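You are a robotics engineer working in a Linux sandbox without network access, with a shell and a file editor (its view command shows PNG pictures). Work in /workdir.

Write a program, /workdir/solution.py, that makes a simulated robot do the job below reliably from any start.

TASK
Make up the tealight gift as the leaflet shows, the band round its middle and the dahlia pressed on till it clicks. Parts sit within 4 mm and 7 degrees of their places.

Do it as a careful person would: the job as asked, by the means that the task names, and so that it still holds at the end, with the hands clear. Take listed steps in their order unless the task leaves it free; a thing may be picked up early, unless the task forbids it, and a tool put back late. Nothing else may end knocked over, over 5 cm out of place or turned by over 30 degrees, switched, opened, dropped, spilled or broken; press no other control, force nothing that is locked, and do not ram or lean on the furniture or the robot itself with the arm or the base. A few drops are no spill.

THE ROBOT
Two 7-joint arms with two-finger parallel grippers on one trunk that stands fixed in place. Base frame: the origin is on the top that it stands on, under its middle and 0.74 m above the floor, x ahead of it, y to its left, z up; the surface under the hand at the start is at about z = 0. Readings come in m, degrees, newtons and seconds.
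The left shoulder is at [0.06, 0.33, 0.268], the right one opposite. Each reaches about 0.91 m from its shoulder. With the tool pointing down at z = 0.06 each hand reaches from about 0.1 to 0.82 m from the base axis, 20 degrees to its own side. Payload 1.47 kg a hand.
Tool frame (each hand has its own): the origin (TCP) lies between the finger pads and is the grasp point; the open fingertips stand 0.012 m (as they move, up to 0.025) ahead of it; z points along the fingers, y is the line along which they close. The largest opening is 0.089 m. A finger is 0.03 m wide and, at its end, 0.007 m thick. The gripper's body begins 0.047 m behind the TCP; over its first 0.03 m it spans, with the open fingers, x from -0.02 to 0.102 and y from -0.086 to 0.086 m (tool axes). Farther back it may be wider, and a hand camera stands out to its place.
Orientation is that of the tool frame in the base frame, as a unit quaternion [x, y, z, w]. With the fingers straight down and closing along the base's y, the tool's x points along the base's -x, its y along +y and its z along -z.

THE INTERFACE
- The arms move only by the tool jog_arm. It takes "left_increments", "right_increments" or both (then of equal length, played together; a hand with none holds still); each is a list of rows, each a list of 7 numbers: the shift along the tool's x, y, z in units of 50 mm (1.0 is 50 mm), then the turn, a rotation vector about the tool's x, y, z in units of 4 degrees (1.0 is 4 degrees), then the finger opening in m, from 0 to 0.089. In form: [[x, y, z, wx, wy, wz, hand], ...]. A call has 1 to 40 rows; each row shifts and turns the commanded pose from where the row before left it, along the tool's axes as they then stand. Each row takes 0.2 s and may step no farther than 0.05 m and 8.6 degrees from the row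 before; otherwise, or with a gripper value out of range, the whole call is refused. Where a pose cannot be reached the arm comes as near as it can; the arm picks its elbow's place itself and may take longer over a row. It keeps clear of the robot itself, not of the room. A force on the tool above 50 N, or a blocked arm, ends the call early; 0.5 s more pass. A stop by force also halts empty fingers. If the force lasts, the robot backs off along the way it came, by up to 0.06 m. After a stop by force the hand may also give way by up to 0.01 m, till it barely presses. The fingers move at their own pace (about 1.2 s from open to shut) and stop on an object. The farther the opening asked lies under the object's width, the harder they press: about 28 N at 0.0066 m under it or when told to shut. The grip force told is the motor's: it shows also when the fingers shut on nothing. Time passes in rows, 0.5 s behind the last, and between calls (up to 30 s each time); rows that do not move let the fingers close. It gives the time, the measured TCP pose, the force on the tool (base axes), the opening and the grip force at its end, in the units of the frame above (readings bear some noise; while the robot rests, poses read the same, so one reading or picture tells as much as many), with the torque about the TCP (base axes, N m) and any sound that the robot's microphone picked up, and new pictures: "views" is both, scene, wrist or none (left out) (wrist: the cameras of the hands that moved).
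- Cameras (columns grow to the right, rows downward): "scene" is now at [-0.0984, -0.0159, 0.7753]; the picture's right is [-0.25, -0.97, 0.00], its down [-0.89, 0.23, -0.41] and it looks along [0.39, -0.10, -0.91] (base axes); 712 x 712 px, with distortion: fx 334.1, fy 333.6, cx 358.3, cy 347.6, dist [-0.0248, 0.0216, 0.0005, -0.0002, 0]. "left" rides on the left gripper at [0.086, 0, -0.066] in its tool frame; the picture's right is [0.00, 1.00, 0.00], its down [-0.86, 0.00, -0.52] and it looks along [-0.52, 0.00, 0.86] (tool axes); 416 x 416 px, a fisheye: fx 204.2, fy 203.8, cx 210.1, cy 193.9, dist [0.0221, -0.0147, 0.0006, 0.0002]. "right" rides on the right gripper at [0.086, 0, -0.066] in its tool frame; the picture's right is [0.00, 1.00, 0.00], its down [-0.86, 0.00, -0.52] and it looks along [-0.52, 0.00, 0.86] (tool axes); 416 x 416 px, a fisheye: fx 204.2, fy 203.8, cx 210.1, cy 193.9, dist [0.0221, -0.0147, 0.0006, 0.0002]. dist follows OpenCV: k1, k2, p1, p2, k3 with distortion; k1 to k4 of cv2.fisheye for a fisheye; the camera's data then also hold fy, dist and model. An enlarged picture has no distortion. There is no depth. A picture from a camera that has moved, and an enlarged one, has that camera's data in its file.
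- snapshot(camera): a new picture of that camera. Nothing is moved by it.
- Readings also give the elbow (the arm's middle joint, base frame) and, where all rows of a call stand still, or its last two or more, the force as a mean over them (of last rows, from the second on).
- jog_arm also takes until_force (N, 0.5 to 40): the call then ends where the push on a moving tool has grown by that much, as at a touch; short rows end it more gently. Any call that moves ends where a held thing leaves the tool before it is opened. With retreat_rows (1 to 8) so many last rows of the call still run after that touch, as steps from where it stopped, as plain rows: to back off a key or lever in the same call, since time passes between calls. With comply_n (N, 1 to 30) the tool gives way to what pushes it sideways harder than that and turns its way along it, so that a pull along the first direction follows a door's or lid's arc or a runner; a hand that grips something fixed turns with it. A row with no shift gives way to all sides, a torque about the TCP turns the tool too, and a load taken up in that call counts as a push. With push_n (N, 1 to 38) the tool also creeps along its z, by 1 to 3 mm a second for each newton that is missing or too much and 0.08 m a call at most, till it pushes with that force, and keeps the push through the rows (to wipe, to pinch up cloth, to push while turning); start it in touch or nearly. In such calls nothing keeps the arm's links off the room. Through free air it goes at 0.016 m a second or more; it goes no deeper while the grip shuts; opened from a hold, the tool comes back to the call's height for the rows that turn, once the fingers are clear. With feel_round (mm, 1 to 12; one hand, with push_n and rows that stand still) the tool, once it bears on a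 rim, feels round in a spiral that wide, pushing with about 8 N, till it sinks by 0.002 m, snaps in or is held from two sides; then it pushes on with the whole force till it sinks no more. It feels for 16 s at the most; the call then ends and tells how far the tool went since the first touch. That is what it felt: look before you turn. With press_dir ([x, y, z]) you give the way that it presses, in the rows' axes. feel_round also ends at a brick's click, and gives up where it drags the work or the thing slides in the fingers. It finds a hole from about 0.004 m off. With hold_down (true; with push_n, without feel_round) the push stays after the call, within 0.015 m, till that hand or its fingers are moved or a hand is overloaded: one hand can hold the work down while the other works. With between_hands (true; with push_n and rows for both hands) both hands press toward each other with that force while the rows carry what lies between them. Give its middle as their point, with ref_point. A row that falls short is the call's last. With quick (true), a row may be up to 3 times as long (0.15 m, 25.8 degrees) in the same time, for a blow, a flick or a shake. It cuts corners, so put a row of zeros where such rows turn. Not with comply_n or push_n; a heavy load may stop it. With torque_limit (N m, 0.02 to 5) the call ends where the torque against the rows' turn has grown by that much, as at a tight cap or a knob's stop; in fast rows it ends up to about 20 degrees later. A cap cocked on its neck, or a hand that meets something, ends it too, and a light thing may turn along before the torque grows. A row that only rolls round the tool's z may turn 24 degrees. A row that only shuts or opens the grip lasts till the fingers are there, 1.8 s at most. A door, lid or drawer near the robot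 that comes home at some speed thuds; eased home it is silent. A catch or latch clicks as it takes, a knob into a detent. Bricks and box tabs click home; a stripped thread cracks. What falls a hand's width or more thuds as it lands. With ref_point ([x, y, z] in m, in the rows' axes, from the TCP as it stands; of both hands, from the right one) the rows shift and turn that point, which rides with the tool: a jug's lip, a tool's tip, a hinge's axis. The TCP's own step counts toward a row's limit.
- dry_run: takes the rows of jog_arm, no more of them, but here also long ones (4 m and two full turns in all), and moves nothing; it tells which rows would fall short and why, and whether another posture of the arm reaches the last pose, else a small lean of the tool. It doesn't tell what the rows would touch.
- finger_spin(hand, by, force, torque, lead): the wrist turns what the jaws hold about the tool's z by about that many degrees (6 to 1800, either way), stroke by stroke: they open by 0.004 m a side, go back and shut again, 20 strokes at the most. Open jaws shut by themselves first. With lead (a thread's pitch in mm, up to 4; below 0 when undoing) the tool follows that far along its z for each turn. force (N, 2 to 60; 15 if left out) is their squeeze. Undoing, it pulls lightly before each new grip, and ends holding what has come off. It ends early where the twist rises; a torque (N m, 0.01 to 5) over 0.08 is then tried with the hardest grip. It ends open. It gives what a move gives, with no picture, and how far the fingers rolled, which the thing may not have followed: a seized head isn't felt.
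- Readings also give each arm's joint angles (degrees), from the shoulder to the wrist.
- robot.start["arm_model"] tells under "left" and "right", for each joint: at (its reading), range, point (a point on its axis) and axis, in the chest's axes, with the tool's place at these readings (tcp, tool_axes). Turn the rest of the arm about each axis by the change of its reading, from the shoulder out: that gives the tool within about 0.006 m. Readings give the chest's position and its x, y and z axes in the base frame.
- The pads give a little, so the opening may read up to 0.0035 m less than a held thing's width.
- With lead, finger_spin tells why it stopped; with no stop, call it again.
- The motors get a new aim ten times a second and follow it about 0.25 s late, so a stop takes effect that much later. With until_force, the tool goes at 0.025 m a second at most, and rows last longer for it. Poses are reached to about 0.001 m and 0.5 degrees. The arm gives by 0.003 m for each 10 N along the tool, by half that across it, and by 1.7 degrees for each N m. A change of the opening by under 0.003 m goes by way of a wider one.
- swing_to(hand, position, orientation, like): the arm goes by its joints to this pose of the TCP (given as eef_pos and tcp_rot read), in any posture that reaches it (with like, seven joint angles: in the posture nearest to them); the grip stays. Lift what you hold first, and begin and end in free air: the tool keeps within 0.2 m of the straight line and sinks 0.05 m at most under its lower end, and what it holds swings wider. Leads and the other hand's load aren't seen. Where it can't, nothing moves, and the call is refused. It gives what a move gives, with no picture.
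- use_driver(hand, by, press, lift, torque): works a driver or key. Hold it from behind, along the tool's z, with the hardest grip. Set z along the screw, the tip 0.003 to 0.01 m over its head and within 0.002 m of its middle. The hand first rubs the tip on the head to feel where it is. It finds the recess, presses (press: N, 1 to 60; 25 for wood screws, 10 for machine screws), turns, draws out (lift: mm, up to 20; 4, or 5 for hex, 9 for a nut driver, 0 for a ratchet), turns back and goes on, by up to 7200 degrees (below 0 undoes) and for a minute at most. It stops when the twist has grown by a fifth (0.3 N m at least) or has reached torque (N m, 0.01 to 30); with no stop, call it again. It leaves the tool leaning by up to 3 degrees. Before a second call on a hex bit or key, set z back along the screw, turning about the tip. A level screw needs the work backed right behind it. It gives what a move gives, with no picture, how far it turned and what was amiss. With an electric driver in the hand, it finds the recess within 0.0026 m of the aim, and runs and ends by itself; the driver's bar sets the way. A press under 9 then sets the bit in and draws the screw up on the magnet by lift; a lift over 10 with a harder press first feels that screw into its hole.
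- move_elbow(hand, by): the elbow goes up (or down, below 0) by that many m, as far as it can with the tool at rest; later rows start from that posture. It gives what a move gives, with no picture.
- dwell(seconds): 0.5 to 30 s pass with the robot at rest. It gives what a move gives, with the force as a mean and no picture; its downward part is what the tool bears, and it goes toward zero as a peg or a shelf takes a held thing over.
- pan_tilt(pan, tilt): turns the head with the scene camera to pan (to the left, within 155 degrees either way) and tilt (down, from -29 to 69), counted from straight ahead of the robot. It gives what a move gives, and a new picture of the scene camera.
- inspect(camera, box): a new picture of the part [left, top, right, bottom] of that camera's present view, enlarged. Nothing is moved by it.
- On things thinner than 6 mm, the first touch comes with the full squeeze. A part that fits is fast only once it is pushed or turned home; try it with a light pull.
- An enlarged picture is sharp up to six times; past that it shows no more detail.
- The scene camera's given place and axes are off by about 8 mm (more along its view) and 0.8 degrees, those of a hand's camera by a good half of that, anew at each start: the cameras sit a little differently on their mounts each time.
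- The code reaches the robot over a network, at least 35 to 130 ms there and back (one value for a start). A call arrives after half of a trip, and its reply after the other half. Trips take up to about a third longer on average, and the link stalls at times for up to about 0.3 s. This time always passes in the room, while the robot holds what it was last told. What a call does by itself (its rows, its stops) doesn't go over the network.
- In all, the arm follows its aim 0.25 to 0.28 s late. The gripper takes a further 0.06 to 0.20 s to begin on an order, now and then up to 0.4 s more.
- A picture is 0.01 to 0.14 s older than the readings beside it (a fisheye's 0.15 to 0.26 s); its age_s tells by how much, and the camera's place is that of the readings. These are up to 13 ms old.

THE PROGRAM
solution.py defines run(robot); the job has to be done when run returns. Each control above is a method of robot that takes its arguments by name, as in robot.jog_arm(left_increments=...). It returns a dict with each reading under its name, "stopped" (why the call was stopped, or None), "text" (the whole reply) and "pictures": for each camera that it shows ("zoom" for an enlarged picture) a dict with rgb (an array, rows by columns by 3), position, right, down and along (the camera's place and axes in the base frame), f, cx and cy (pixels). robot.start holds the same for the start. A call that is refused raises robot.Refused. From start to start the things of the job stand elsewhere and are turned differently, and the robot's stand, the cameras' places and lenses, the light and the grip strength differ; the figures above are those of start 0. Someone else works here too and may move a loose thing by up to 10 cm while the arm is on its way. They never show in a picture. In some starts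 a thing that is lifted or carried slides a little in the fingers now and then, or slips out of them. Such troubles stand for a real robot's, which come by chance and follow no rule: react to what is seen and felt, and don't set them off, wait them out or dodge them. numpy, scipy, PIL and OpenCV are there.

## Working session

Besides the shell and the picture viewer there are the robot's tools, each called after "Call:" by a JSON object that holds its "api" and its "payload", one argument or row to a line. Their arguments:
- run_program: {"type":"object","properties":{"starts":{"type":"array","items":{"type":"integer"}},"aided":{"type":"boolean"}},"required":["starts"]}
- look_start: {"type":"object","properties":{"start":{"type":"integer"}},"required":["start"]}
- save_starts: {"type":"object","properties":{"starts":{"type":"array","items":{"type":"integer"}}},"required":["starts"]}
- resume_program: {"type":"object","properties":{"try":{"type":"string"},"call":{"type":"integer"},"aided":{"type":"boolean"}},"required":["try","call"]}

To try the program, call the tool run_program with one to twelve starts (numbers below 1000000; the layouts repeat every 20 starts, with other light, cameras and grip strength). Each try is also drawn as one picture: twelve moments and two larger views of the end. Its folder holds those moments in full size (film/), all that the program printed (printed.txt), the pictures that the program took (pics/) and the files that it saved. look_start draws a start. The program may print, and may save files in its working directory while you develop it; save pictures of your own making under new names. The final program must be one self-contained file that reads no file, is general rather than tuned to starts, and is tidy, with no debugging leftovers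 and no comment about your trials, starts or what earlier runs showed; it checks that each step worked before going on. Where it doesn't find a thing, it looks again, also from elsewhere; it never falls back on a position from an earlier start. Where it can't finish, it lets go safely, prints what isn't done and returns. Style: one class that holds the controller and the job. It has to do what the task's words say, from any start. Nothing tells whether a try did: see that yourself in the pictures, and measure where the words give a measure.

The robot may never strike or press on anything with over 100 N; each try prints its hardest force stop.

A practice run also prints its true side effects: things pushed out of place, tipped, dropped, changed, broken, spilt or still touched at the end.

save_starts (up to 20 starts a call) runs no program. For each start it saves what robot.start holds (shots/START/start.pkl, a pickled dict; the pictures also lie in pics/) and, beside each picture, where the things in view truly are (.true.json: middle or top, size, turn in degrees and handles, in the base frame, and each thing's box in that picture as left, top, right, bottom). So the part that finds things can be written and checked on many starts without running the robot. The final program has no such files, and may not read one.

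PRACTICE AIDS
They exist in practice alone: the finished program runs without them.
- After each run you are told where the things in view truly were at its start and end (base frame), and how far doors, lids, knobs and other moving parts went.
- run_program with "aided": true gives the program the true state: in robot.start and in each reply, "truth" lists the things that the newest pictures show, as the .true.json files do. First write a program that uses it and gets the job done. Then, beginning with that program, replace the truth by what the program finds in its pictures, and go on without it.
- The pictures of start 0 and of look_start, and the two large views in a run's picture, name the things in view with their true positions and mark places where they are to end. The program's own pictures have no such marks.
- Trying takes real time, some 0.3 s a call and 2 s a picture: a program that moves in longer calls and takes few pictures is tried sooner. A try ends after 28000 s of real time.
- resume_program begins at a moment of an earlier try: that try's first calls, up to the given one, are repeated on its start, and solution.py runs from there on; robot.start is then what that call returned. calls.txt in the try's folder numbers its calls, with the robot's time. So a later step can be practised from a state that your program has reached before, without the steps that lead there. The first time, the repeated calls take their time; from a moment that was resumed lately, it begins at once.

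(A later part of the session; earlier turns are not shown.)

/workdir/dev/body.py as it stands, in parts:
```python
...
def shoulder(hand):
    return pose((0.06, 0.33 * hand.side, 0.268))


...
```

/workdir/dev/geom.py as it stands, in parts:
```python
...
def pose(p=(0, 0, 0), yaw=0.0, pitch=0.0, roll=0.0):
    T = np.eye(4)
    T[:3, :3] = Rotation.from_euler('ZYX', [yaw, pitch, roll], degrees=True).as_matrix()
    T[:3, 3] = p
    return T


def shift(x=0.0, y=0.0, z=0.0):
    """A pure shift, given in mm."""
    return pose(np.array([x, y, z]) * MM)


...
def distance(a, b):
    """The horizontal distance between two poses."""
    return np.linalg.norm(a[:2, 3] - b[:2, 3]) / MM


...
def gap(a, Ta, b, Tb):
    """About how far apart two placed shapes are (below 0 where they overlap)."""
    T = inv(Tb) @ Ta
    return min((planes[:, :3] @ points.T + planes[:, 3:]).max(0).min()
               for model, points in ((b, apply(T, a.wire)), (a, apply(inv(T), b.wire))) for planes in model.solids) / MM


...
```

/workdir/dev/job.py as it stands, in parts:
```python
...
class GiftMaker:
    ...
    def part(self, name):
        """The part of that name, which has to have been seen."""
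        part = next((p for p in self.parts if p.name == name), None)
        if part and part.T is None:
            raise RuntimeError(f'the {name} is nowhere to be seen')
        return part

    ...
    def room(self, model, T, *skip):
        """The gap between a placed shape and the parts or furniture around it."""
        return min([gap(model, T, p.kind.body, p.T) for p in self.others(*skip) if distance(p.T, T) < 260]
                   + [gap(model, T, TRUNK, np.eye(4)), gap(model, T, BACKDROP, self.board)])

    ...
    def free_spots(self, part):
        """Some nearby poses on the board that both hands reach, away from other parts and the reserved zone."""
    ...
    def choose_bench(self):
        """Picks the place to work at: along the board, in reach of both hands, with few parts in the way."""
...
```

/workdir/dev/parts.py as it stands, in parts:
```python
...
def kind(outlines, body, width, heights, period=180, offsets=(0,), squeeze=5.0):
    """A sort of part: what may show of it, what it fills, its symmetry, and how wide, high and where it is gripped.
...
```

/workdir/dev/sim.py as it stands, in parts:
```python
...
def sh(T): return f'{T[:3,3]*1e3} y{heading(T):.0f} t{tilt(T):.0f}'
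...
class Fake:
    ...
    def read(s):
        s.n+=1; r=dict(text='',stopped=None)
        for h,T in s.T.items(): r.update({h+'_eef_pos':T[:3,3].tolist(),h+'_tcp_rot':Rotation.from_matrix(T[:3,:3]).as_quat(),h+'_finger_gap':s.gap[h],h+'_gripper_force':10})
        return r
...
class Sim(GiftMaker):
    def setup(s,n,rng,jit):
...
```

```bash
cd /workdir; cat dev/parts.py
```

```text
# ---------------------------------------------------------------- the things of the job (mm, origin under the middle)

def block(x, y, top, bottom=0.0):
    return corners((-x, x), (-y, y), (bottom, top))


def drum(radius, top, bottom=0.0, n=12):
    return np.vstack([ring(radius, bottom, n), ring(radius, top, n)])


def face(x, y, z, **how):
    """A level rectangle whose edges are sought from within."""
    return shape(loops=[corners((-x, x), (-y, y), (z,))[[0, 1, 3, 2]]], **how)


def kind(outlines, body, width, heights, period=180, offsets=(0,), squeeze=5.0):
    """A sort of part: what may show of it, what it fills, its symmetry, and how wide, high and where it is gripped.

    Card is crushed by the full grip, so the fingers are only asked to close to squeeze mm under the width.
    """
    return SimpleNamespace(outline=outlines[0], outlines=outlines, body=shape(body, spacing=4), width=width,
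                           heights=heights, period=period, offsets=offsets, squeeze=squeeze)


# The dahlia's axes pass between two petals, where flat fingers hold it without turning it.
PETALS = np.vstack([apply(pose(yaw=a), [[22.1, -1.6, 7.5], [22.1, 1.6, 7.5], [18.6, 5, 8]]) for a in range(15, 360, 30)])
TRAY_WALLS = [block(82, 23.1, 12)] + [corners((80.3 * s, 81.7 * s), (-22.6, 22.6), (1, 20)) for s in (1, -1)]
WAX = ring(17.8, 16.4)[::-1]
BOARD = shape([block(160, 390, 0, -8)], spacing=6)
ALONG = (0, 25, -25, 50, -50)
TEALIGHT = kind([shape(loops=[ring(19, 17)]), shape(loops=[WAX])], [drum(19, 17)], 37.6, (4, 7, 11.5), period=15)
KINDS = dict(
    tray=kind([shape(TRAY_WALLS)], TRAY_WALLS, 46, (3, 6), offsets=ALONG, squeeze=4),
    peach=TEALIGHT,
    ivory=TEALIGHT,
    lid=kind([shape([block(84, 25, 17)]), face(84, 25, 17)], [block(84, 25, 17)], 50, (4, 7), offsets=ALONG),
    box=kind([shape([block(84, 25, 21.5, 4.5), block(82, 23, 5)]), face(84, 25, 21.5)], [block(84, 25, 21.5)], 50, (7,),
             offsets=ALONG, squeeze=6),
    band=kind([shape([block(13, 27.3, 25.8)], spacing=1.5), face(9.7, 27.3, 25.8, striped=True)],
              [block(13, 27.3, 25.8), drum(2.5, 30, 25.8)], 54.6, (6, 9)),
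    dahlia=kind([shape(loops=[PETALS, ring(4.6, 13.2, 12)])], [np.vstack([drum(21, 8), ring(4.3, 16, 12)])], 39.8,
                (2.5, 5), period=30))


# ---------------------------------------------------------------- finding things on a map of the table

CELL = 2 * MM
MAP = np.stack(np.meshgrid(np.arange(0.03, 0.62, CELL), np.arange(-0.64, 0.64, CELL), [BOARD_TOP], indexing='ij'),
               -1)[:, :, 0]


def ramp(value, low, high):
    return np.clip((value - low) / (high - low), 0, 1).astype(np.float32)


def near(T, x, y):
    """The cells of the map within x and y mm of a pose, in its own axes."""
    dx, dy = MAP[:, :1, 0] - T[0, 3], MAP[:1, :, 1] - T[1, 3]
    return (abs(dx * T[0, 0] + dy * T[1, 0]) < x * MM) & (abs(dx * T[0, 1] + dy * T[1, 1]) < y * MM)


def table_map(views, board=None):
    """The views laid on the board's plane; where the board is known, in units of its own colour."""
    colour, best = np.ones(MAP.shape, np.float32), np.ones(MAP.shape[:2])
    for view in views:
        uv = project(view, MAP)
        off_centre = abs(2 * uv / view.rgb.shape[1::-1] - 1).max(2)
        seen = sample(SimpleNamespace(rgb=cv2.GaussianBlur(view.rgb, (0, 0), 1)), uv)
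        if board is not None:
            on_board = near(board, 150, 380) & (off_centre < 1)
            if not on_board.any():
                continue
            grey = seen[on_board].mean(1)
            seen /= np.median(seen[on_board][grey <= 1.3 * np.percentile(grey, 35)], axis=0) + 1e-3
        colour[off_centre < best] = seen[off_centre < best]
        best = np.minimum(best, off_centre)
    return colour


def tints(colour):
    """Brightness, and how far each colour leans toward orange and toward pink."""
    light = colour.mean(-1) + 1e-3
    red, green, blue = np.moveaxis(colour, -1, 0)
    return light, (red - blue) / light, ((red + blue) / 2 - green) / light


def colour_evidence(colour):
    """For each cell of the map, how much it looks like each part (0 to 1)."""
    light, warm, rosy = tints(colour)
    pale = ramp(warm, 0.45, 0.35) * ramp(light, 1.3, 1.8)
    peach = ramp(warm, 0.45, 0.6) * ramp(light, 1.6, 2.2) * ramp(rosy, 0.25, 0.15)
    flowers = ramp(cv2.blur(abs(rosy - cv2.blur(rosy, (5, 5))), (3, 3)), 0.015, 0.035)
    pink = ramp(rosy, 0.12, 0.25)
    return dict(peach=peach, ivory=ramp(warm - 2 * rosy, 0.18, 0.28) * pale * ramp(light, 2.2, 2.8),
                tray=np.maximum(ramp(warm - 2 * rosy, 0.11, 0.17) * pale, peach), lid=flowers, box=flowers,
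                band=pink, dahlia=pink, knob=ramp(rosy, 0.15, 0.05) * ramp(light, 1.8, 2.6))


def match_score(evidence, points, eye, place, yaw):
    """How well the silhouette of the points, as seen at the given place, stands out at each cell."""
    world = apply(pose(place, yaw), points)
    shadow = (eye + (world - eye) * (BOARD_TOP - eye[2]) / (world[:, 2:] - eye[2]) - place)[:, 1::-1] / CELL
    half = np.ceil(abs(shadow).max(0)).astype(int) + 5
    inside = np.zeros(2 * half[::-1] + 1, np.uint8)
    cv2.fillConvexPoly(inside, cv2.convexHull(np.rint((shadow + half) * 8).astype(np.int32)), 1, shift=3)
    around = cv2.dilate(inside, cv2.getStructuringElement(cv2.MORPH_ELLIPSE, (9, 9))) - inside
    return cv2.filter2D(evidence, -1, inside / inside.sum() - around / around.sum(), borderType=cv2.BORDER_CONSTANT)


def best_match(evidence, points, eye, yaws=(0,), bonus=0.0):
    """The pose on the board's plane at which the points' silhouette fits best, and its score."""
    bonus = np.broadcast_to(bonus, evidence.shape)
    place, window = np.array([0.33, 0, BOARD_TOP]), np.s_[:, :]
    for _ in range(2):
        found = []
        for yaw in yaws:
            score = match_score(evidence[window], points, eye, place, yaw) + bonus[window]
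            found.append((score.max(), yaw, np.unravel_index(score.argmax(), score.shape)))
        score, yaw, cell = max(found)
        place = MAP[window][cell]
        half = int(np.linalg.norm(points, axis=1).max() / CELL) + 25
        window = tuple(slice(max(k - half, 0), k + half) for k in cell)
        yaws = yaw + np.arange(-8, 9, 2) if len(yaws) > 1 else yaws
    return pose(place, yaw), score


def find_part(name, evidence, eye, taken):
    """The likeliest pose of a part on the map, outside the cells taken by other things, and its score."""
    round_part = KINDS[name].period < 180
    bonus = -1.0 * taken
    if name == 'dahlia':
        knob = match_score(evidence['knob'], ring(4, 15) * MM, eye, np.array([0.33, 0, BOARD_TOP]), 0)
        bonus += 0.5 * cv2.dilate(knob, np.ones((5, 5))) - 0.2
    return best_match(evidence[name], KINDS[name].outline.points, eye, (0,) if round_part else range(0, 180, 12), bonus)


def find_board(views):
    """The board's pose as the views show it, and the share of its outline that was seen."""
    grey = table_map(views).mean(2)
    dark = ramp(grey / np.percentile(grey, 80), 0.55, 0.4) * (grey > 1)
    guess, _ = best_match(dark, BOARD.points, views[0].T[:3, 3], (-6, 0, 6))
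    return fit(views, BOARD, guess, [10, 10, 40, 2, 2, 2], reach=16, tolerance=1)


# ---------------------------------------------------------------- measuring a part in close views

def resting_poses(part_kind, T, board, doubt):
    """How a part may lie at its place (on the board, on the table, on the board's edge), and how far it may tilt."""
    flat = pose((*T[:2, 3], BOARD_TOP), heading(T))
    local = apply(inv(board), flat[:3, 3])[:2] / MM
    axis = np.argmax(abs(local) - [160, 390])
    beyond = abs(local[axis]) - [160, 390][axis]
    outward = board[:3, axis] * np.sign(local[axis])
    reach = (part_kind.body.points @ flat[:3, :3].T @ outward).max() / MM
    poses = [(flat, 0)] if beyond < doubt else []
    if beyond > reach - doubt:
        poses.append((shift(z=-8) @ flat, 0))
    if -doubt < beyond < reach + doubt:
        slope = np.arcsin(8 / (np.clip(beyond, 0, reach) + reach))
        lean = [0, 0, reach * MM * np.sin(slope) - BOARD_TOP, *slope * np.cross([0, 0, 1], outward)]
        poses += [(shifted(flat, np.eye(3), np.array(lean) * [1, 1, 1, k, k, 1]), 8) for k in (1, 1.35)]
    return poses


def measure(views, part_kind, guesses, doubt):
    """The best fit of a part from guesses (pose, possible tilt) that may be off by doubt mm, and its quality."""
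    found = []
    spin = 0 if part_kind is TEALIGHT else min(8, doubt)
    yaws = (0, 10, 20) if part_kind.period == 30 and doubt > 6 else (0,)
    for (T, slant), yaw, model in itertools.product(guesses, yaws, part_kind.outlines):
        T = T @ pose(yaw=yaw)
        passes = [[doubt, doubt, 0, 0, 0, spin]] + [[3, 3, 4, slant, slant, spin / 3]] * bool(slant)
        for freedom in passes + [[doubt, 1.5, 2 * bool(slant), slant / 2, slant / 2, spin / 4]]:
            T, quality = fit(views, model, T, freedom, T[:3, :3])
        found.append((T, quality - 0.08 * bool(slant)))
    return max(found, key=lambda f: f[1])


def find_pose(views, part_kind, T, board):
    """A part's pose near T: resting as usual, else at any small height and tilt; with the fit's quality."""
    raised = [T[2, 3]] if T[2, 3] > BOARD_TOP + MM else []
    for these, doubt in ((views[:1], 14), (views, 4)):
        places = [T @ shift(x) for x in ((0, 22, -22) if doubt > 4 and part_kind.offsets is ALONG else (0,))]
        guesses = [guess for U in places for guess in resting_poses(part_kind, U, board, doubt)]
        T, quality = measure(these, part_kind, guesses + [(level(T, z), 0) for z in raised], doubt)
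    if quality < 0.6:
        U, other = measure(views, part_kind, [(level(T, z * MM), 12) for z in (5, 14, 22, 30)], 10)
        if other > quality + 0.1:
            return U, other
    return T, quality


def rolled(T, angle):
    """The band's pose turned about its width, through its middle."""
    return T @ shift(z=12.9) @ pose(pitch=angle) @ shift(z=-12.9)


def band_roll(views, T):
    """By how many degrees the band lies rolled from upright, told by where its golden stud shows or may hide."""
    stud = np.vstack([ring(1.8, z, 8) for z in (27, 28, 29)]) * MM
    scores = {}
    for roll, view in itertools.product((0, 90, -90), views):
        U = rolled(T, roll)
        shown = stud[~crosses(KINDS['band'].outline.solids, apply(inv(U), view.T[:3, 3]), stud, 1.0)]
        if len(shown) >= 6:
            light, warm, rosy = tints(sample(view, project(view, np.array([apply(U @ shift(y=y), shown)
                                                                           for y in (0, -9, 9)]))))
            gold = np.percentile(warm - 2 * rosy, 80, axis=1)
            scores[roll] = max(scores.get(roll, 0), gold[0] - gold[1:].max())
    return max({0: 0.2, 90: 0.15, -90: 0.15, 180: 0.1, **scores}.items(), key=lambda item: item[1])[0]
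```

```bash
cd /workdir; (python3 dev/sim.py 37 37 2 -v | head -60) ; echo ------; python3 dev/sim.py 123 123 2 -v | head -30
```

```text
STEP the tray
STEP the tray
  plan tray [ 243.4 -197.9    8. ] y-113 t0 2 0.1s l c27 o64 lean0 off-0 j7 -42 -> [ 342. -100.    8.] y90 t0
  plan tray [ 240. -198.    8.] y-113 t0 2 0.1s l c8 o64 lean0 off-0 j7 -42 -> [ 342. -100.    8.] y90 t0
STEP the tray
  plan tray [ 342. -100.    8.] y90 t0 2 0.1s l c0 o64 lean0 off-0 j7 -33 -> [ 342. -100.    8.] y90 t0
STEP the peach tealights
  plan peach [472.7 134.9   8. ] y-52 t0 2 0.1s l c16 o56 lean0 off-0 j7 -72 -> [342. -40.  10.] y90 t0
  plan peach [473. 135.   8.] y-52 t0 2 0.0s l c8 o56 lean0 off-0 j7 -72 -> [342. -40.  10.] y90 t0
STEP the peach tealights
  plan peach [387.7 337.    8. ] y167 t0 2 0.1s l c27 o56 lean0 off-0 j7 -89 -> [ 342. -160.   10.] y90 t0
  plan peach [385. 340.   8.] y167 t0 2 0.1s l c15 o56 lean0 off-0 j7 -90 -> [ 342. -160.   10.] y90 t0
STEP the ivory tealights
  plan ivory [252.4   5.1   8. ] y-38 t0 2 0.0s l c10 o56 lean0 off-0 j7 -23 -> [342. -80.  10.] y90 t0
  plan ivory [252.9   2.2   8. ] y-38 t0 2 0.0s l c5 o56 lean0 off-0 j7 -23 -> [342. -80.  10.] y90 t0
STEP the ivory tealights
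  plan ivory [317.2  84.8   8. ] y113 t0 2 0.3s l c34 o56 lean0 off-0 j7 7 -> [ 342. -120.   10.] y90 t0
  plan ivory [318.  85.   8.] y113 t0 2 0.2s l c31 o56 lean0 off-0 j7 7 -> [ 342. -120.   10.] y90 t0
STEP the lid
  plan lid [406.3  24.8   8. ] y146 t0 2 0.1s l c17 o68 lean0 off-0 j7 8 -> [ 342.  -100.    12.5] y90 t0
  plan lid [410.8  21.9   8. ] y146 t0 2 0.1s l c17 o68 lean0 off-0 j7 8 -> [ 342.  -100.    12.5] y90 t0
STEP the lid
  plan lid [ 342.  -100.    12.5] y90 t0 2 0.0s l c0 o68 lean0 off-0 j7 -33 -> [ 342.  -100.    12.5] y90 t0
STEP the lid
STEP the band
  plan dahlia [ 347.  -218.9    8. ] y16 t0 0 0.0s l c4 o58 lean0 off-0 j7 -12
  plan dahlia [ 351. -217.    8.] y16 t0 64 0.2s l c6 o58 lean0 off-0 j7 -12 -> [ 441. -140.    8.] y90 t0
STEP the band
  plan band [166.9  91.1   8. ] y165 t0 2 0.1s r c45 o73 lean0 off-0 j7 -89 -> [ 342. -455.    0.] y-90 t0
  plan band [168.  89.   0.] y165 t0 16 0.2s r c99 o73 lean50 off12 j7 92 -> [301.  167.9  20.2] y-90 t70
  plan band [168.  89.   0.] y165 t0 16 0.1s NONE
Trouble with the band: the right hand has no clear way.
STEP the band
  plan band [168.  89.   0.] y165 t0 2 0.1s r c59 o73 lean0 off-0 j7 -89 -> [ 342. -455.    0.] y-90 t0
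  plan band [168.  89.   0.] y165 t0 16 0.3s r c179 o73 lean50 off12 j7 92 -> [301.  167.9  20.2] y-90 t70
  plan band [168.  89.   0.] y165 t0 16 0.1s NONE
Trouble with the band: the right hand has no clear way.
STEP the band
  plan band [168.  89.   0.] y165 t0 2 0.1s r c74 o73 lean0 off-0 j7 -89 -> [ 342. -455.    0.] y-90 t0
  plan band [168.  89.   0.] y165 t0 16 0.2s r c259 o73 lean50 off12 j7 92 -> [301.  167.9  20.2] y-90 t70
  plan band [168.  89.   0.] y165 t0 16 0.0s NONE
Trouble with the band: the right hand has no clear way.
STEP the band
  plan band [168.  89.   0.] y165 t0 2 0.1s r c89 o73 lean0 off-0 j7 -89 -> [ 342. -455.    0.] y-90 t0
  plan band [168.  89.   0.] y165 t0 16 0.3s r c339 o73 lean50 off12 j7 92 -> [301.  167.9  20.2] y-90 t70
  plan band [168.  89.   0.] y165 t0 16 0.1s NONE
Trouble with the band: the right hand has no clear way.
STEP the band
  plan band [168.  89.   0.] y165 t0 2 0.1s r c104 o73 lean0 off-0 j7 -89 -> [ 342. -455.    0.] y-90 t0
  plan band [168.  89.   0.] y165 t0 16 0.3s r c419 o73 lean50 off12 j7 92 -> [301.  167.9  20.2] y-90 t70
  plan band [168.  89.   0.] y165 t0 16 0.1s NONE
Trouble with the band: the right hand has no clear way.
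STEP the band
  plan band [168.  89.   0.] y165 t0 2 0.1s r c119 o73 lean0 off-0 j7 -89 -> [ 342. -455.    0.] y-90 t0
  plan band [168.  89.   0.] y165 t0 16 0.2s r c499 o73 lean50 off12 j7 92 -> [301.  167.9  20.2] y-90 t70
  plan band [168.  89.   0.] y165 t0 16 0.0s NONE
Trouble with the band: the right hand has no clear way.
STEP the band
  plan band [168.  89.   0.] y165 t0 2 0.1s r c134 o73 lean0 off-0 j7 -89 -> [ 342. -455.    0.] y-90 t0
  plan band [168.  89.   0.] y165 t0 16 0.2s r c579 o73 lean50 off12 j7 92 -> [301.  167.9  20.2] y-90 t70
------
STEP the tray
STEP the tray
  plan lid [378.1  76.3   8. ] y111 t0 0 0.1s l c12 o68 lean0 off-0 j7 -31
Trouble with the tray: the lid can't be moved from where it lies.
STEP the tray
  plan lid [380.1  73.3   8. ] y111 t0 0 0.1s r c18 o68 lean0 off-0 j7 -59
Trouble with the tray: the lid can't be moved from where it lies.
STEP the tray
  plan lid [380.1  73.3   8. ] y111 t0 0 0.1s r c37 o68 lean0 off-0 j7 121
Trouble with the tray: the lid can't be moved from where it lies.
STEP the tray
  plan lid [380.1  73.3   8. ] y111 t0 0 0.2s l c49 o68 lean0 off-50 j7 -27
Trouble with the tray: the lid can't be moved from where it lies.
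STEP the tray
  plan lid [380.1  73.3   8. ] y111 t0 0 0.2s l c72 o68 lean0 off50 j7 -35
Trouble with the tray: the lid can't be moved from where it lies.
STEP the tray
  plan lid [380.1  73.3   8. ] y111 t0 0 0.2s r c74 o68 lean0 off-50 j7 -55
Trouble with the tray: the lid can't be moved from where it lies.
STEP the tray
  plan lid [380.1  73.3   8. ] y111 t0 0 0.1s r c89 o68 lean0 off50 j7 -64
Trouble with the tray: the lid can't be moved from where it lies.
STEP the tray
  plan lid [380.1  73.3   8. ] y111 t0 0 0.1s l c93 o68 lean0 off-0 j7 149
Trouble with the tray: the lid can't be moved from where it lies.
STEP the tray
  plan lid [380.1  73.3   8. ] y111 t0 0 0.1s r c107 o68 lean0 off-50 j7 116
Trouble with the tray: the lid can't be moved from where it lies.
STEP the tray
  plan lid [380.1  73.3   8. ] y111 t0 0 0.1s r c128 o68 lean0 off50 j7 125
```

```bash
cd /workdir; cat dev/x_slide.py; cat dev/x_creep.py; cat dev/ed.py; cat dev/res.py; ls runs | tail -8
```

```text
VARIANT = dict(dz=1.3, step=4, touch=8)
def truth():
    L = G.robot.r.snapshot(camera='scene')['truth']; L = L['things'] if isinstance(L, dict) else L
    tray = [t for t in L if 'tray' in t['name']]; T = pose(tray[0]['centre'], tray[0]['yaw']); rel = lambda t: (apply(inv(T), t['centre']) * 1e3)
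    print(np.array(tray[0]['centre']) * 1e3, tray[0]['tilt'], 'lights', np.sort([rel(t)[0] for t in L if 'light' in t['name']]), [(rel(t).round().tolist(), t['tilt']) for t in L if t['name'][-4:] in ('band', ' lid')], G.reading['left_ft_force'], [G.reading[h + '_eef_pos'][2] for h in ('left', 'right')], bool(G.reading['stopped']))
def run(robot):
    global G
    G = Dev(Proxy(robot)); l, r = G.hands; l.opening, r.opening = 49.6, 44
    a = pose((0.3277, 0.0725, 0.0413), -90) @ DOWN @ pose(pitch=-16)
    b = pose((0.3277, -0.072, 0.0445 + VARIANT['dz'] * MM), 90) @ DOWN @ pose(pitch=-16)
    G.settle(r, b); G.settle(l, a); truth()
    for k in range(3):
        for T in (shift(y=-69) @ a, a):
            G.move(l, T, step=VARIANT['step'], touch=VARIANT['touch']); truth()
_order = Dev.order
def order(self, control, **k):
    try: return _order(self, control, **k)
    finally:
        if self.part('box') and control == 'jog_arm' and any(h.part and h.part.name == 'box' for h in self.hands) or getattr(self, 'was', 0):
            self.was = any(h.part and h.part.name == 'box' for h in self.hands)
            L = self.robot.r.snapshot(camera='scene').get('truth') or []
            L = L['things'] if isinstance(L, dict) else L
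            tray = [t for t in L if 'tray' in t['name']] or [t for t in L if 'lid' in t['name']]
            if tray:
                T = pose(tray[0]['centre'], tray[0]['yaw'])
                rel = lambda t: (apply(inv(T), t['centre']) * 1e3)
                say('TRUTH', tray[0]['name'][-4:], np.array(tray[0]['centre']) * 1e3, tray[0]['yaw'], tray[0]['tilt'], 'lights', np.sort([rel(t)[0] for t in L if 'light' in t['name']]), [(t['name'][-4:], rel(t), t['tilt']) for t in L if t['name'][-4:] in ('band', ' lid')])
Dev.order = order
class F:
    def __init__(s,name): s.name='/workdir/dev/'+name; s.t=open(s.name).read()
    def rep(s,a,b):
        assert s.t.count(a)==1,(s.t.count(a),a); s.t=s.t.replace(a,b); s.save()
    def between(s,a,b,new):
        i=s.t.index(a); k=s.t.index(b,i); s.t=s.t[:i]+new+s.t[k:]; s.save()
    def save(s): open(s.name,'w').write(s.t)
g,p,b,j,t=[F(n+'.py') for n in ('geom','parts','body','job','tail')]
"""summarise run folders: python3 dev/res.py 025"""
import sys,glob,re
for d in sorted(glob.glob(f'/workdir/runs/{sys.argv[1]}_*'),key=lambda d:int(d.split('start')[1])):
    try: L=open(d+'/log.txt').read().splitlines()
    except OSError: L=[]
    print(d.split('/')[-1],L[-1][:60] if L else '', '| steps',sum('STEP' in l for l in L))
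    for l in L:
        if 'TROUBLE' in l or 'Error' in l or ('   ! ' in l and 'snap' not in l): print('    ',l[:int(sys.argv[2]) if len(sys.argv)>2 else 150])
025_start29
025_start30
025_start33
025_start37
026_start14
027_start20
027_start33
028_start20
```

```bash
cd /workdir; cat > /tmp/d1.py <<'EOF'
import sys
src=open('/workdir/dev/sim.py').read().split("import io,contextlib")[0]
exec(src)
import time
t=time.time()
G=Sim(Fake()); G.setup(123,np.random.default_rng(123),2)
for p in G.parts: print(p.name, sh(p.T))
G.choose_bench(); print('bench',sh(G.bench)); print('board',sh(G.board))
lid=G.part('lid')
print([sh(T) for T in G.free_spots(lid)])
places = [G.board @ shift(x, y) @ pose(yaw=90) for x in range(-120, 101, 20) for y in range(-300, 301, 20)]
places = [T for T in places if all(270 < distance(T, shoulder(hand)) < 620 for hand in G.hands)]
print(len(places), sorted([(round(G.room(lid.kind.body,T,lid)),round(gap(lid.kind.body,T,*G.reserved)),sh(T)) for T in places if gap(lid.kind.body,T,*G.reserved)>3])[-5:])
EOF
python3 /tmp/d1.py
```

```text
lid [378.1  76.3   8. ] y111 t0
tray [ 190.4 -152.4    8. ] y6 t0
dahlia [ 268.  -331.9    8. ] y-127 t0
band [ 326.  -118.6    8. ] y-163 t0
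peach [ 437.5 -133.4    8. ] y-99 t0
peach [205.4  33.3   8. ] y-78 t0
ivory [227.3 233.1   8. ] y-16 t0
ivory [ 323.2 -194.8    8. ] y94 t0
bench [328.  40.   8.] y91 t0
board [304. -64.   8.] y1 t0
[]
201 [(-5, 31, '[ 224.7 -105.4    8. ] y91 t0'), (-5, 31, '[224.4 -85.4   8. ] y91 t0'), (9, 5, '[ 385.4 -142.6    8. ] y91 t0'), (9, 25, '[ 385.7 -162.6    8. ] y91 t0'), (9, 45, '[ 386.1 -182.6    8. ] y91 t0')]
```

```bash
cd /workdir; sed -n 1,140p dev/geom.py
```

```text
"""Makes up the tealight gift: tray, peach and ivory tealights, lid, band and dahlia.

Poses are 4 x 4 matrices in metres. Plain numbers for sizes, shifts and tolerances are in mm and degrees.
"""
import heapq
import itertools
from functools import cache
from types import SimpleNamespace

import cv2
import numpy as np
from scipy.ndimage import gaussian_filter1d, grey_opening, maximum_filter1d
from scipy.optimize import least_squares
from scipy.spatial import ConvexHull
from scipy.spatial.transform import Rotation

MM = 1e-3


# ---------------------------------------------------------------- poses

def pose(p=(0, 0, 0), yaw=0.0, pitch=0.0, roll=0.0):
    T = np.eye(4)
    T[:3, :3] = Rotation.from_euler('ZYX', [yaw, pitch, roll], degrees=True).as_matrix()
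    T[:3, 3] = p
    return T


def shift(x=0.0, y=0.0, z=0.0):
    """A pure shift, given in mm."""
    return pose(np.array([x, y, z]) * MM)


def motion(d):
    """The pose made of a shift d[:3] and a rotation vector d[3:]."""
    T = pose(d[:3])
    T[:3, :3] = Rotation.from_rotvec(d[3:]).as_matrix()
    return T


def difference(a, b):
    """Where b lies in the frame of a: a shift in mm and a rotation vector in degrees."""
    T = inv(a) @ b
    return np.append(T[:3, 3] / MM, Rotation.from_matrix(T[:3, :3]).as_rotvec(degrees=True))


def inv(T):
    return np.linalg.inv(T)


def apply(T, points):
    return np.asarray(points) @ T[:3, :3].T + T[:3, 3]


def heading(T):
    """The turn about the vertical, in degrees, that is left when the tilt is taken out."""
    return np.degrees(np.arctan2(T[1, 0] - T[0, 1], T[0, 0] + T[1, 1]))


def tilt(T):
    return np.degrees(np.arccos(np.clip(T[2, 2], -1, 1)))


def distance(a, b):
    """The horizontal distance between two poses."""
    return np.linalg.norm(a[:2, 3] - b[:2, 3]) / MM


def level(T, z=None):
    return pose((*T[:2, 3], T[2, 3] if z is None else z), heading(T))


def wrap(value, period=360.0):
    return (value + period / 2) % period - period / 2


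# ---------------------------------------------------------------- shapes (given in mm)

def corners(xs, ys, zs):
    return np.array(list(itertools.product(xs, ys, zs)), float)


def ring(radius, z, n=24):
    a = np.arange(n) * 2 * np.pi / n
    return np.column_stack([radius * np.cos(a), radius * np.sin(a), np.full(n, z)])


def along_edges(segments, spacing):
    """Points with their tangents, spread along line segments."""
    out = []
    for a, b in segments:
        length = np.linalg.norm(b - a)
        n = max(1, round(length / spacing))
        out += [[*(a + (b - a) * (k + 0.5) / n), *((b - a) / length)] for k in range(n)]
    return np.array(out).reshape(-1, 6)


def planes_of(points):
    return np.unique(ConvexHull(points).equations.round(7), axis=0)


def shape(solids=(), loops=(), spacing=2.0, striped=False):
    """A model made of convex solids, seen by their outline, and of loops with plain ground on their right."""
    solids = [s * MM for s in solids]
    segments = []
    for points in solids:
        hull = ConvexHull(points)
        for i, neighbours in enumerate(hull.neighbors):
            for k, j in enumerate(neighbours):
                if j > i and hull.equations[i, :3] @ hull.equations[j, :3] < 0.999:
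                    segments.append(points[np.delete(hull.simplices[i], k)])
    rims = [pair for loop in loops for pair in zip(loop * MM, np.roll(loop, -1, axis=0) * MM)]
    points, edges = np.vstack(solids + [loop * MM for loop in loops]), along_edges(segments, spacing * MM)
    return SimpleNamespace(solids=[planes_of(s) for s in solids], edges=edges, rims=along_edges(rims, spacing * MM),
                           points=points, wire=np.vstack([points, edges[:, :3]]), striped=striped)


def solids_at(model, T):
    return [planes @ inv(T) for planes in model.solids]


def gap(a, Ta, b, Tb):
    """About how far apart two placed shapes are (below 0 where they overlap)."""
    T = inv(Tb) @ Ta
    return min((planes[:, :3] @ points.T + planes[:, 3:]).max(0).min()
               for model, points in ((b, apply(T, a.wire)), (a, apply(inv(T), b.wire))) for planes in model.solids) / MM


def crosses(solids, eye, points, limit=np.inf):
    """Which rays from the eye through the points meet a solid (limit 1: before the point)."""
    hit = np.zeros(len(points), bool)
    for planes in solids:
        slope = (points - eye) @ planes[:, :3].T
        t = -(planes[:, :3] @ eye + planes[:, 3]) / np.where(slope == 0, 1e-12, slope)
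        enter, leave = np.where(slope < 0, t, 0).max(1), np.where(slope >= 0, t, np.inf).min(1)
        hit |= (enter < leave) & (enter < limit)
    return hit


# ---------------------------------------------------------------- pictures
```

```bash
cd /workdir; ls runs/027_start20; grep -n TRUTH runs/027_start20/log.txt | cut -c1-210 | sed -e 's/  */ /g' | awk 'NR>=1' | tail -32; sed -n '/^33[5-9] /p;/^34[0-9] /p;/^35[0-9] /p' runs/027_start20/trace.txt | cut -c1-150
```

```text
calls.txt
film
film.png
log.pkl
log.txt
pics
printed.txt
solution.py
trace.txt
115:[297 378s] TRUTH tray [328. 243. 18.] -90.0 0 lights [-60. -21. 20. 61.] [(' lid', array([0., 0., 3.]), 0), ('band', array([-111., 1., -3.]), 0)]
116:[298 379s] TRUTH tray [328. 243. 18.] -90.0 0 lights [-60. -21. 20. 61.] [(' lid', array([1., 0., 3.]), 0), ('band', array([-111., 1., -3.]), 0)]
117:[299 380s] TRUTH tray [328. 243. 18.] -90.0 0 lights [-60. -21. 20. 61.] [(' lid', array([0., 1., 3.]), 0), ('band', array([-111., 1., -3.]), 0)]
119:[300 383s] TRUTH tray [328. 243. 18.] -90.0 0 lights [-60. -21. 20. 61.] [(' lid', array([0., 1., 3.]), 0), ('band', array([-111., 1., -3.]), 0)]
120:[301 384s] TRUTH tray [328. 243. 18.] -90.0 0 lights [-60. -21. 20. 61.] [(' lid', array([0., 1., 3.]), 0), ('band', array([-111., 1., -3.]), 0)]
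121:[302 385s] TRUTH tray [328. 243. 18.] -90.0 0 lights [-60. -21. 20. 61.] [(' lid', array([0., 1., 3.]), 0), ('band', array([-111., 1., -3.]), 0)]
124:[305 388s] TRUTH tray [328. 243. 18.] -90.0 0 lights [-60. -21. 20. 61.] [(' lid', array([0., 1., 3.]), 0), ('band', array([-111., 1., -3.]), 0)]
125:[306 389s] TRUTH tray [328. 243. 18.] -90.0 0 lights [-60. -21. 20. 61.] [(' lid', array([0., 1., 3.]), 0), ('band', array([-111., 1., -3.]), 0)]
126:[307 390s] TRUTH tray [328. 243. 18.] -90.0 0 lights [-60. -21. 20. 61.] [(' lid', array([0., 1., 3.]), 0), ('band', array([-111., 1., -3.]), 0)]
127:[308 391s] TRUTH tray [328. 243. 18.] -90.0 0 lights [-60. -21. 20. 61.] [(' lid', array([0., 1., 3.]), 0), ('band', array([-111., 1., -3.]), 0)]
128:[309 393s] TRUTH tray [328. 243. 18.] -90.0 0 lights [-60. -21. 20. 61.] [(' lid', array([0., 1., 3.]), 0), ('band', array([-111., 1., -3.]), 0)]
130:[310 394s] TRUTH tray [328. 243. 18.] -90.0 0 lights [-60. -21. 20. 61.] [(' lid', array([0., 1., 3.]), 0), ('band', array([-109., 2., 3.]), 0)]
131:[311 395s] TRUTH tray [328. 243. 18.] -90.0 0 lights [-60. -21. 20. 61.] [(' lid', array([0., 1., 3.]), 0), ('band', array([-101., 1., 3.]), 0)]
132:[312 396s] TRUTH tray [328. 243. 18.] -90.0 0 lights [-60. -21. 20. 61.] [(' lid', array([0., 1., 3.]), 0), ('band', array([-101., 1., 3.]), 0)]
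133:[313 397s] TRUTH tray [328. 243. 18.] -90.0 0 lights [-60. -21. 20. 61.] [(' lid', array([0., 1., 3.]), 0), ('band', array([-101., 2., 3.]), 0)]
134:[314 398s] TRUTH tray [328. 243. 18.] -90.0 0 lights [-60. -21. 20. 61.] [(' lid', array([0., 1., 3.]), 0), ('band', array([-101., 2., 3.]), 0)]
135:[315 399s] TRUTH tray [328. 243. 18.] -90.0 0 lights [-60. -21. 20. 61.] [(' lid', array([0., 1., 3.]), 0), ('band', array([-101., 2., 3.]), 0)]
136:[316 401s] TRUTH tray [328. 243. 18.] -91.0 0 lights [-60. -21. 20. 61.] [(' lid', array([-0., 1., 3.]), 0), ('band', array([-91. , 0.4, 3. ]), 0)]
137:[317 404s] TRUTH tray [328. 243. 18.] -91.0 0 lights [-60. -21. 20. 61.] [(' lid', array([-0., 1., 3.]), 0), ('band', array([-70. , 0.8, 2. ]), 0)]
138:[318 405s] TRUTH tray [329. 244. 20.] -91.0 1 lights [-60. -21. 20. 61.] [(' lid', array([0., 0., 5.]), 0), ('band', array([-69. , -0.2, 5. ]), 0)]
139:[319 410s] TRUTH tray [329. -1. 21.] -90.0 2 lights [-60. -21. 20. 61.] [(' lid', array([1., 0., 5.]), 0), ('band', array([-69., -1., 5.]), 0)]
140:[320 415s] TRUTH tray [327. 0. 22.] -90.0 1 lights [-58. -20. 20. 61.] [(' lid', array([-1., 0., 3.]), 1), ('band', array([-1., 0., 4.]), 0)]
141:[321 416s] TRUTH tray [327. 0. 22.] -90.0 1 lights [-58. -20. 20. 61.] [(' lid', array([-1., 0., 3.]), 1), ('band', array([-1., 0., 4.]), 0)]
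143:[323 417s] TRUTH tray [327. 0. 22.] -90.0 1 lights [-58. -19. 21. 61.] [(' lid', array([0., 0., 3.]), 1), ('band', array([0., 0., 4.]), 0)]
144:[324 418s] TRUTH tray [327. 0. 22.] -90.0 1 lights [-58. -20. 20. 61.] [(' lid', array([-1., 1., 3.]), 1), ('band', array([1., 1., 3.]), 0)]
145:[325 419s] TRUTH tray [327. 0. 22.] -90.0 1 lights [-58. -20. 20. 61.] [(' lid', array([-1., 0., 3.]), 1), ('band', array([1., 1., 3.]), 0)]
147:[327 421s] TRUTH tray [327. 0. 22.] -90.0 1 lights [-58. -20. 20. 61.] [(' lid', array([-1., 0., 3.]), 1), ('band', array([1., 1., 3.]), 0)]
148:[328 422s] TRUTH tray [327. 0. 22.] -90.0 1 lights [-58. -20. 20. 61.] [(' lid', array([-1., 0., 3.]), 1), ('band', array([1., 1., 3.]), 0)]
149:[329 422s] TRUTH tray [327. 1. 21.] -90.0 1 lights [-58. -20. 20. 61.] [(' lid', array([0., 0., 4.]), 1), ('band', array([1., 1., 4.]), 0)]
150:[330 424s] TRUTH tray [327. 1. 21.] -90.0 1 lights [-58. -20. 20. 61.] [(' lid', array([0., 0., 4.]), 1), ('band', array([1., 1., 4.]), 0)]
152:[332 425s] TRUTH tray [327. 1. 20.] -90.0 0 lights [-58. -20. 20. 61.] [(' lid', array([-1., 0., 4.]), 1), ('band', array([1., 1., 3.]), 0)]
153:[333 427s] TRUTH tray [327. 1. 20.] -90.0 0 lights [-58. -20. 20. 61.] [(' lid', array([-1., 0., 3.]), 0), ('band', array([1., 1., 4.]), 0)]
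335 jog_arm l 1 [327.7   3.2  39.5] [-90.  -16.2   0.3] F [0.2, -0.1, 0.0] g 64.7 0.0 [ 37   9  14 147  35  14 107] 
336 jog_arm l 5 [329.2   5.2  99.9] [-90.  -16.2   0.3] F [-0.4, 0.0, -0.7] g 64.7 0.1 [ 36  -2  12 147  27  25 115] 
337 jog_arm r 2 [330.  -70.4 160.4] [ 89.8 -15.7   0.8] F [0.4, 0.9, 0.0] g 60.4 0.1 [ 54 -20 -15 151  12  39 120] 
338 swing_to r 0 [ 300.3 -429.6  449.4] [180.    0.1  -0.1] F [-0.3, 0.4, -0.1] g 60.4 0.1 [-22 -36   0 111   0 104 -22] 
339 jog_arm l 3 [328.6   4.7 161. ] [-90.  -16.2   0.3] F [0.1, -0.6, -0.2] g 72.8 0.0 [ 35 -11  12 144  22  37 120] 
340 swing_to l 0 [328.1  70.5 159.8] [90.2  0.2 -0.1] F [-0.3, -0.4, -0.2] g 72.8 0.0 [ 47 -14  -2 143  -1  50 -45] 
341 jog_arm l 1 [327.3  68.6 151.3] [90.1 -0.2 -0.1] F [-0.2, 0.0, -0.6] g 72.8 0.0 [ 47 -12  -2 143  -1  49 -45] 
344 jog_arm l 3 [331.6   1.   98.8] [89.8 -0.  -0.3] F [-0.1, -0.2, -0.3] g 72.8 0.1 [ 49   3   2 136   0  40 -39] 
347 jog_arm l 3 [327.7  -0.3 156.6] [89.8  0.1 -0.4] F [0.5, -0.9, -0.1] g 72.8 0.0 [ 49  -3   2 133   0  50 -39] 
348 swing_to l 0 [300.  429.5 450.2] [179.9   0.1  -0. ] F [0.9, 0.1, -0.1] g 72.8 0.0 [-22 -36   0 111   0 104 -22] 
349 swing_to r 0 [326.6 -19.1 159.3] [-89.4  -0.2   0.1] F [0.2, -0.7, 0.0] g 60.4 0.2 [ 47  -6   2 136   0  50 -41] 
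350 jog_arm r 1 [326.7 -18.8 154.7] [-89.5  -0.2   0.1] F [0.8, -0.1, -0.5] g 68.2 0.0 [ 47  -6   2 136   0  50 -41] 
353 jog_arm r 3 [325.8  51.6 100.4] [-89.5  -0.3  -0. ] F [0.4, 0.2, -0.7] g 68.2 0.0 [ 50  10   6 128  -2  43 -34] 
356 jog_arm r 2 [322.7  50.  158.7] [-89.4  -0.2  -0. ] F [0.4, 0.4, -0.6] g 57.3 0.2 [ 49   3   6 125   0  52 -35] 
357 swing_to r 0 [ 214.5 -381.5  160. ] [-179.9  -10.    -0.2] F [0.8, -0.1, 0.2] g 57.3 0.1 [-16 -57   1 169  -2  78 -15] 
358 jog_arm r 1 [ 214.6 -382.1  150.6] [-179.9  -10.2    0.5] F [0.4, -0.3, 0.7] g 57.3 0.1 [-16 -56   1 170  -2  76 -15] 
```

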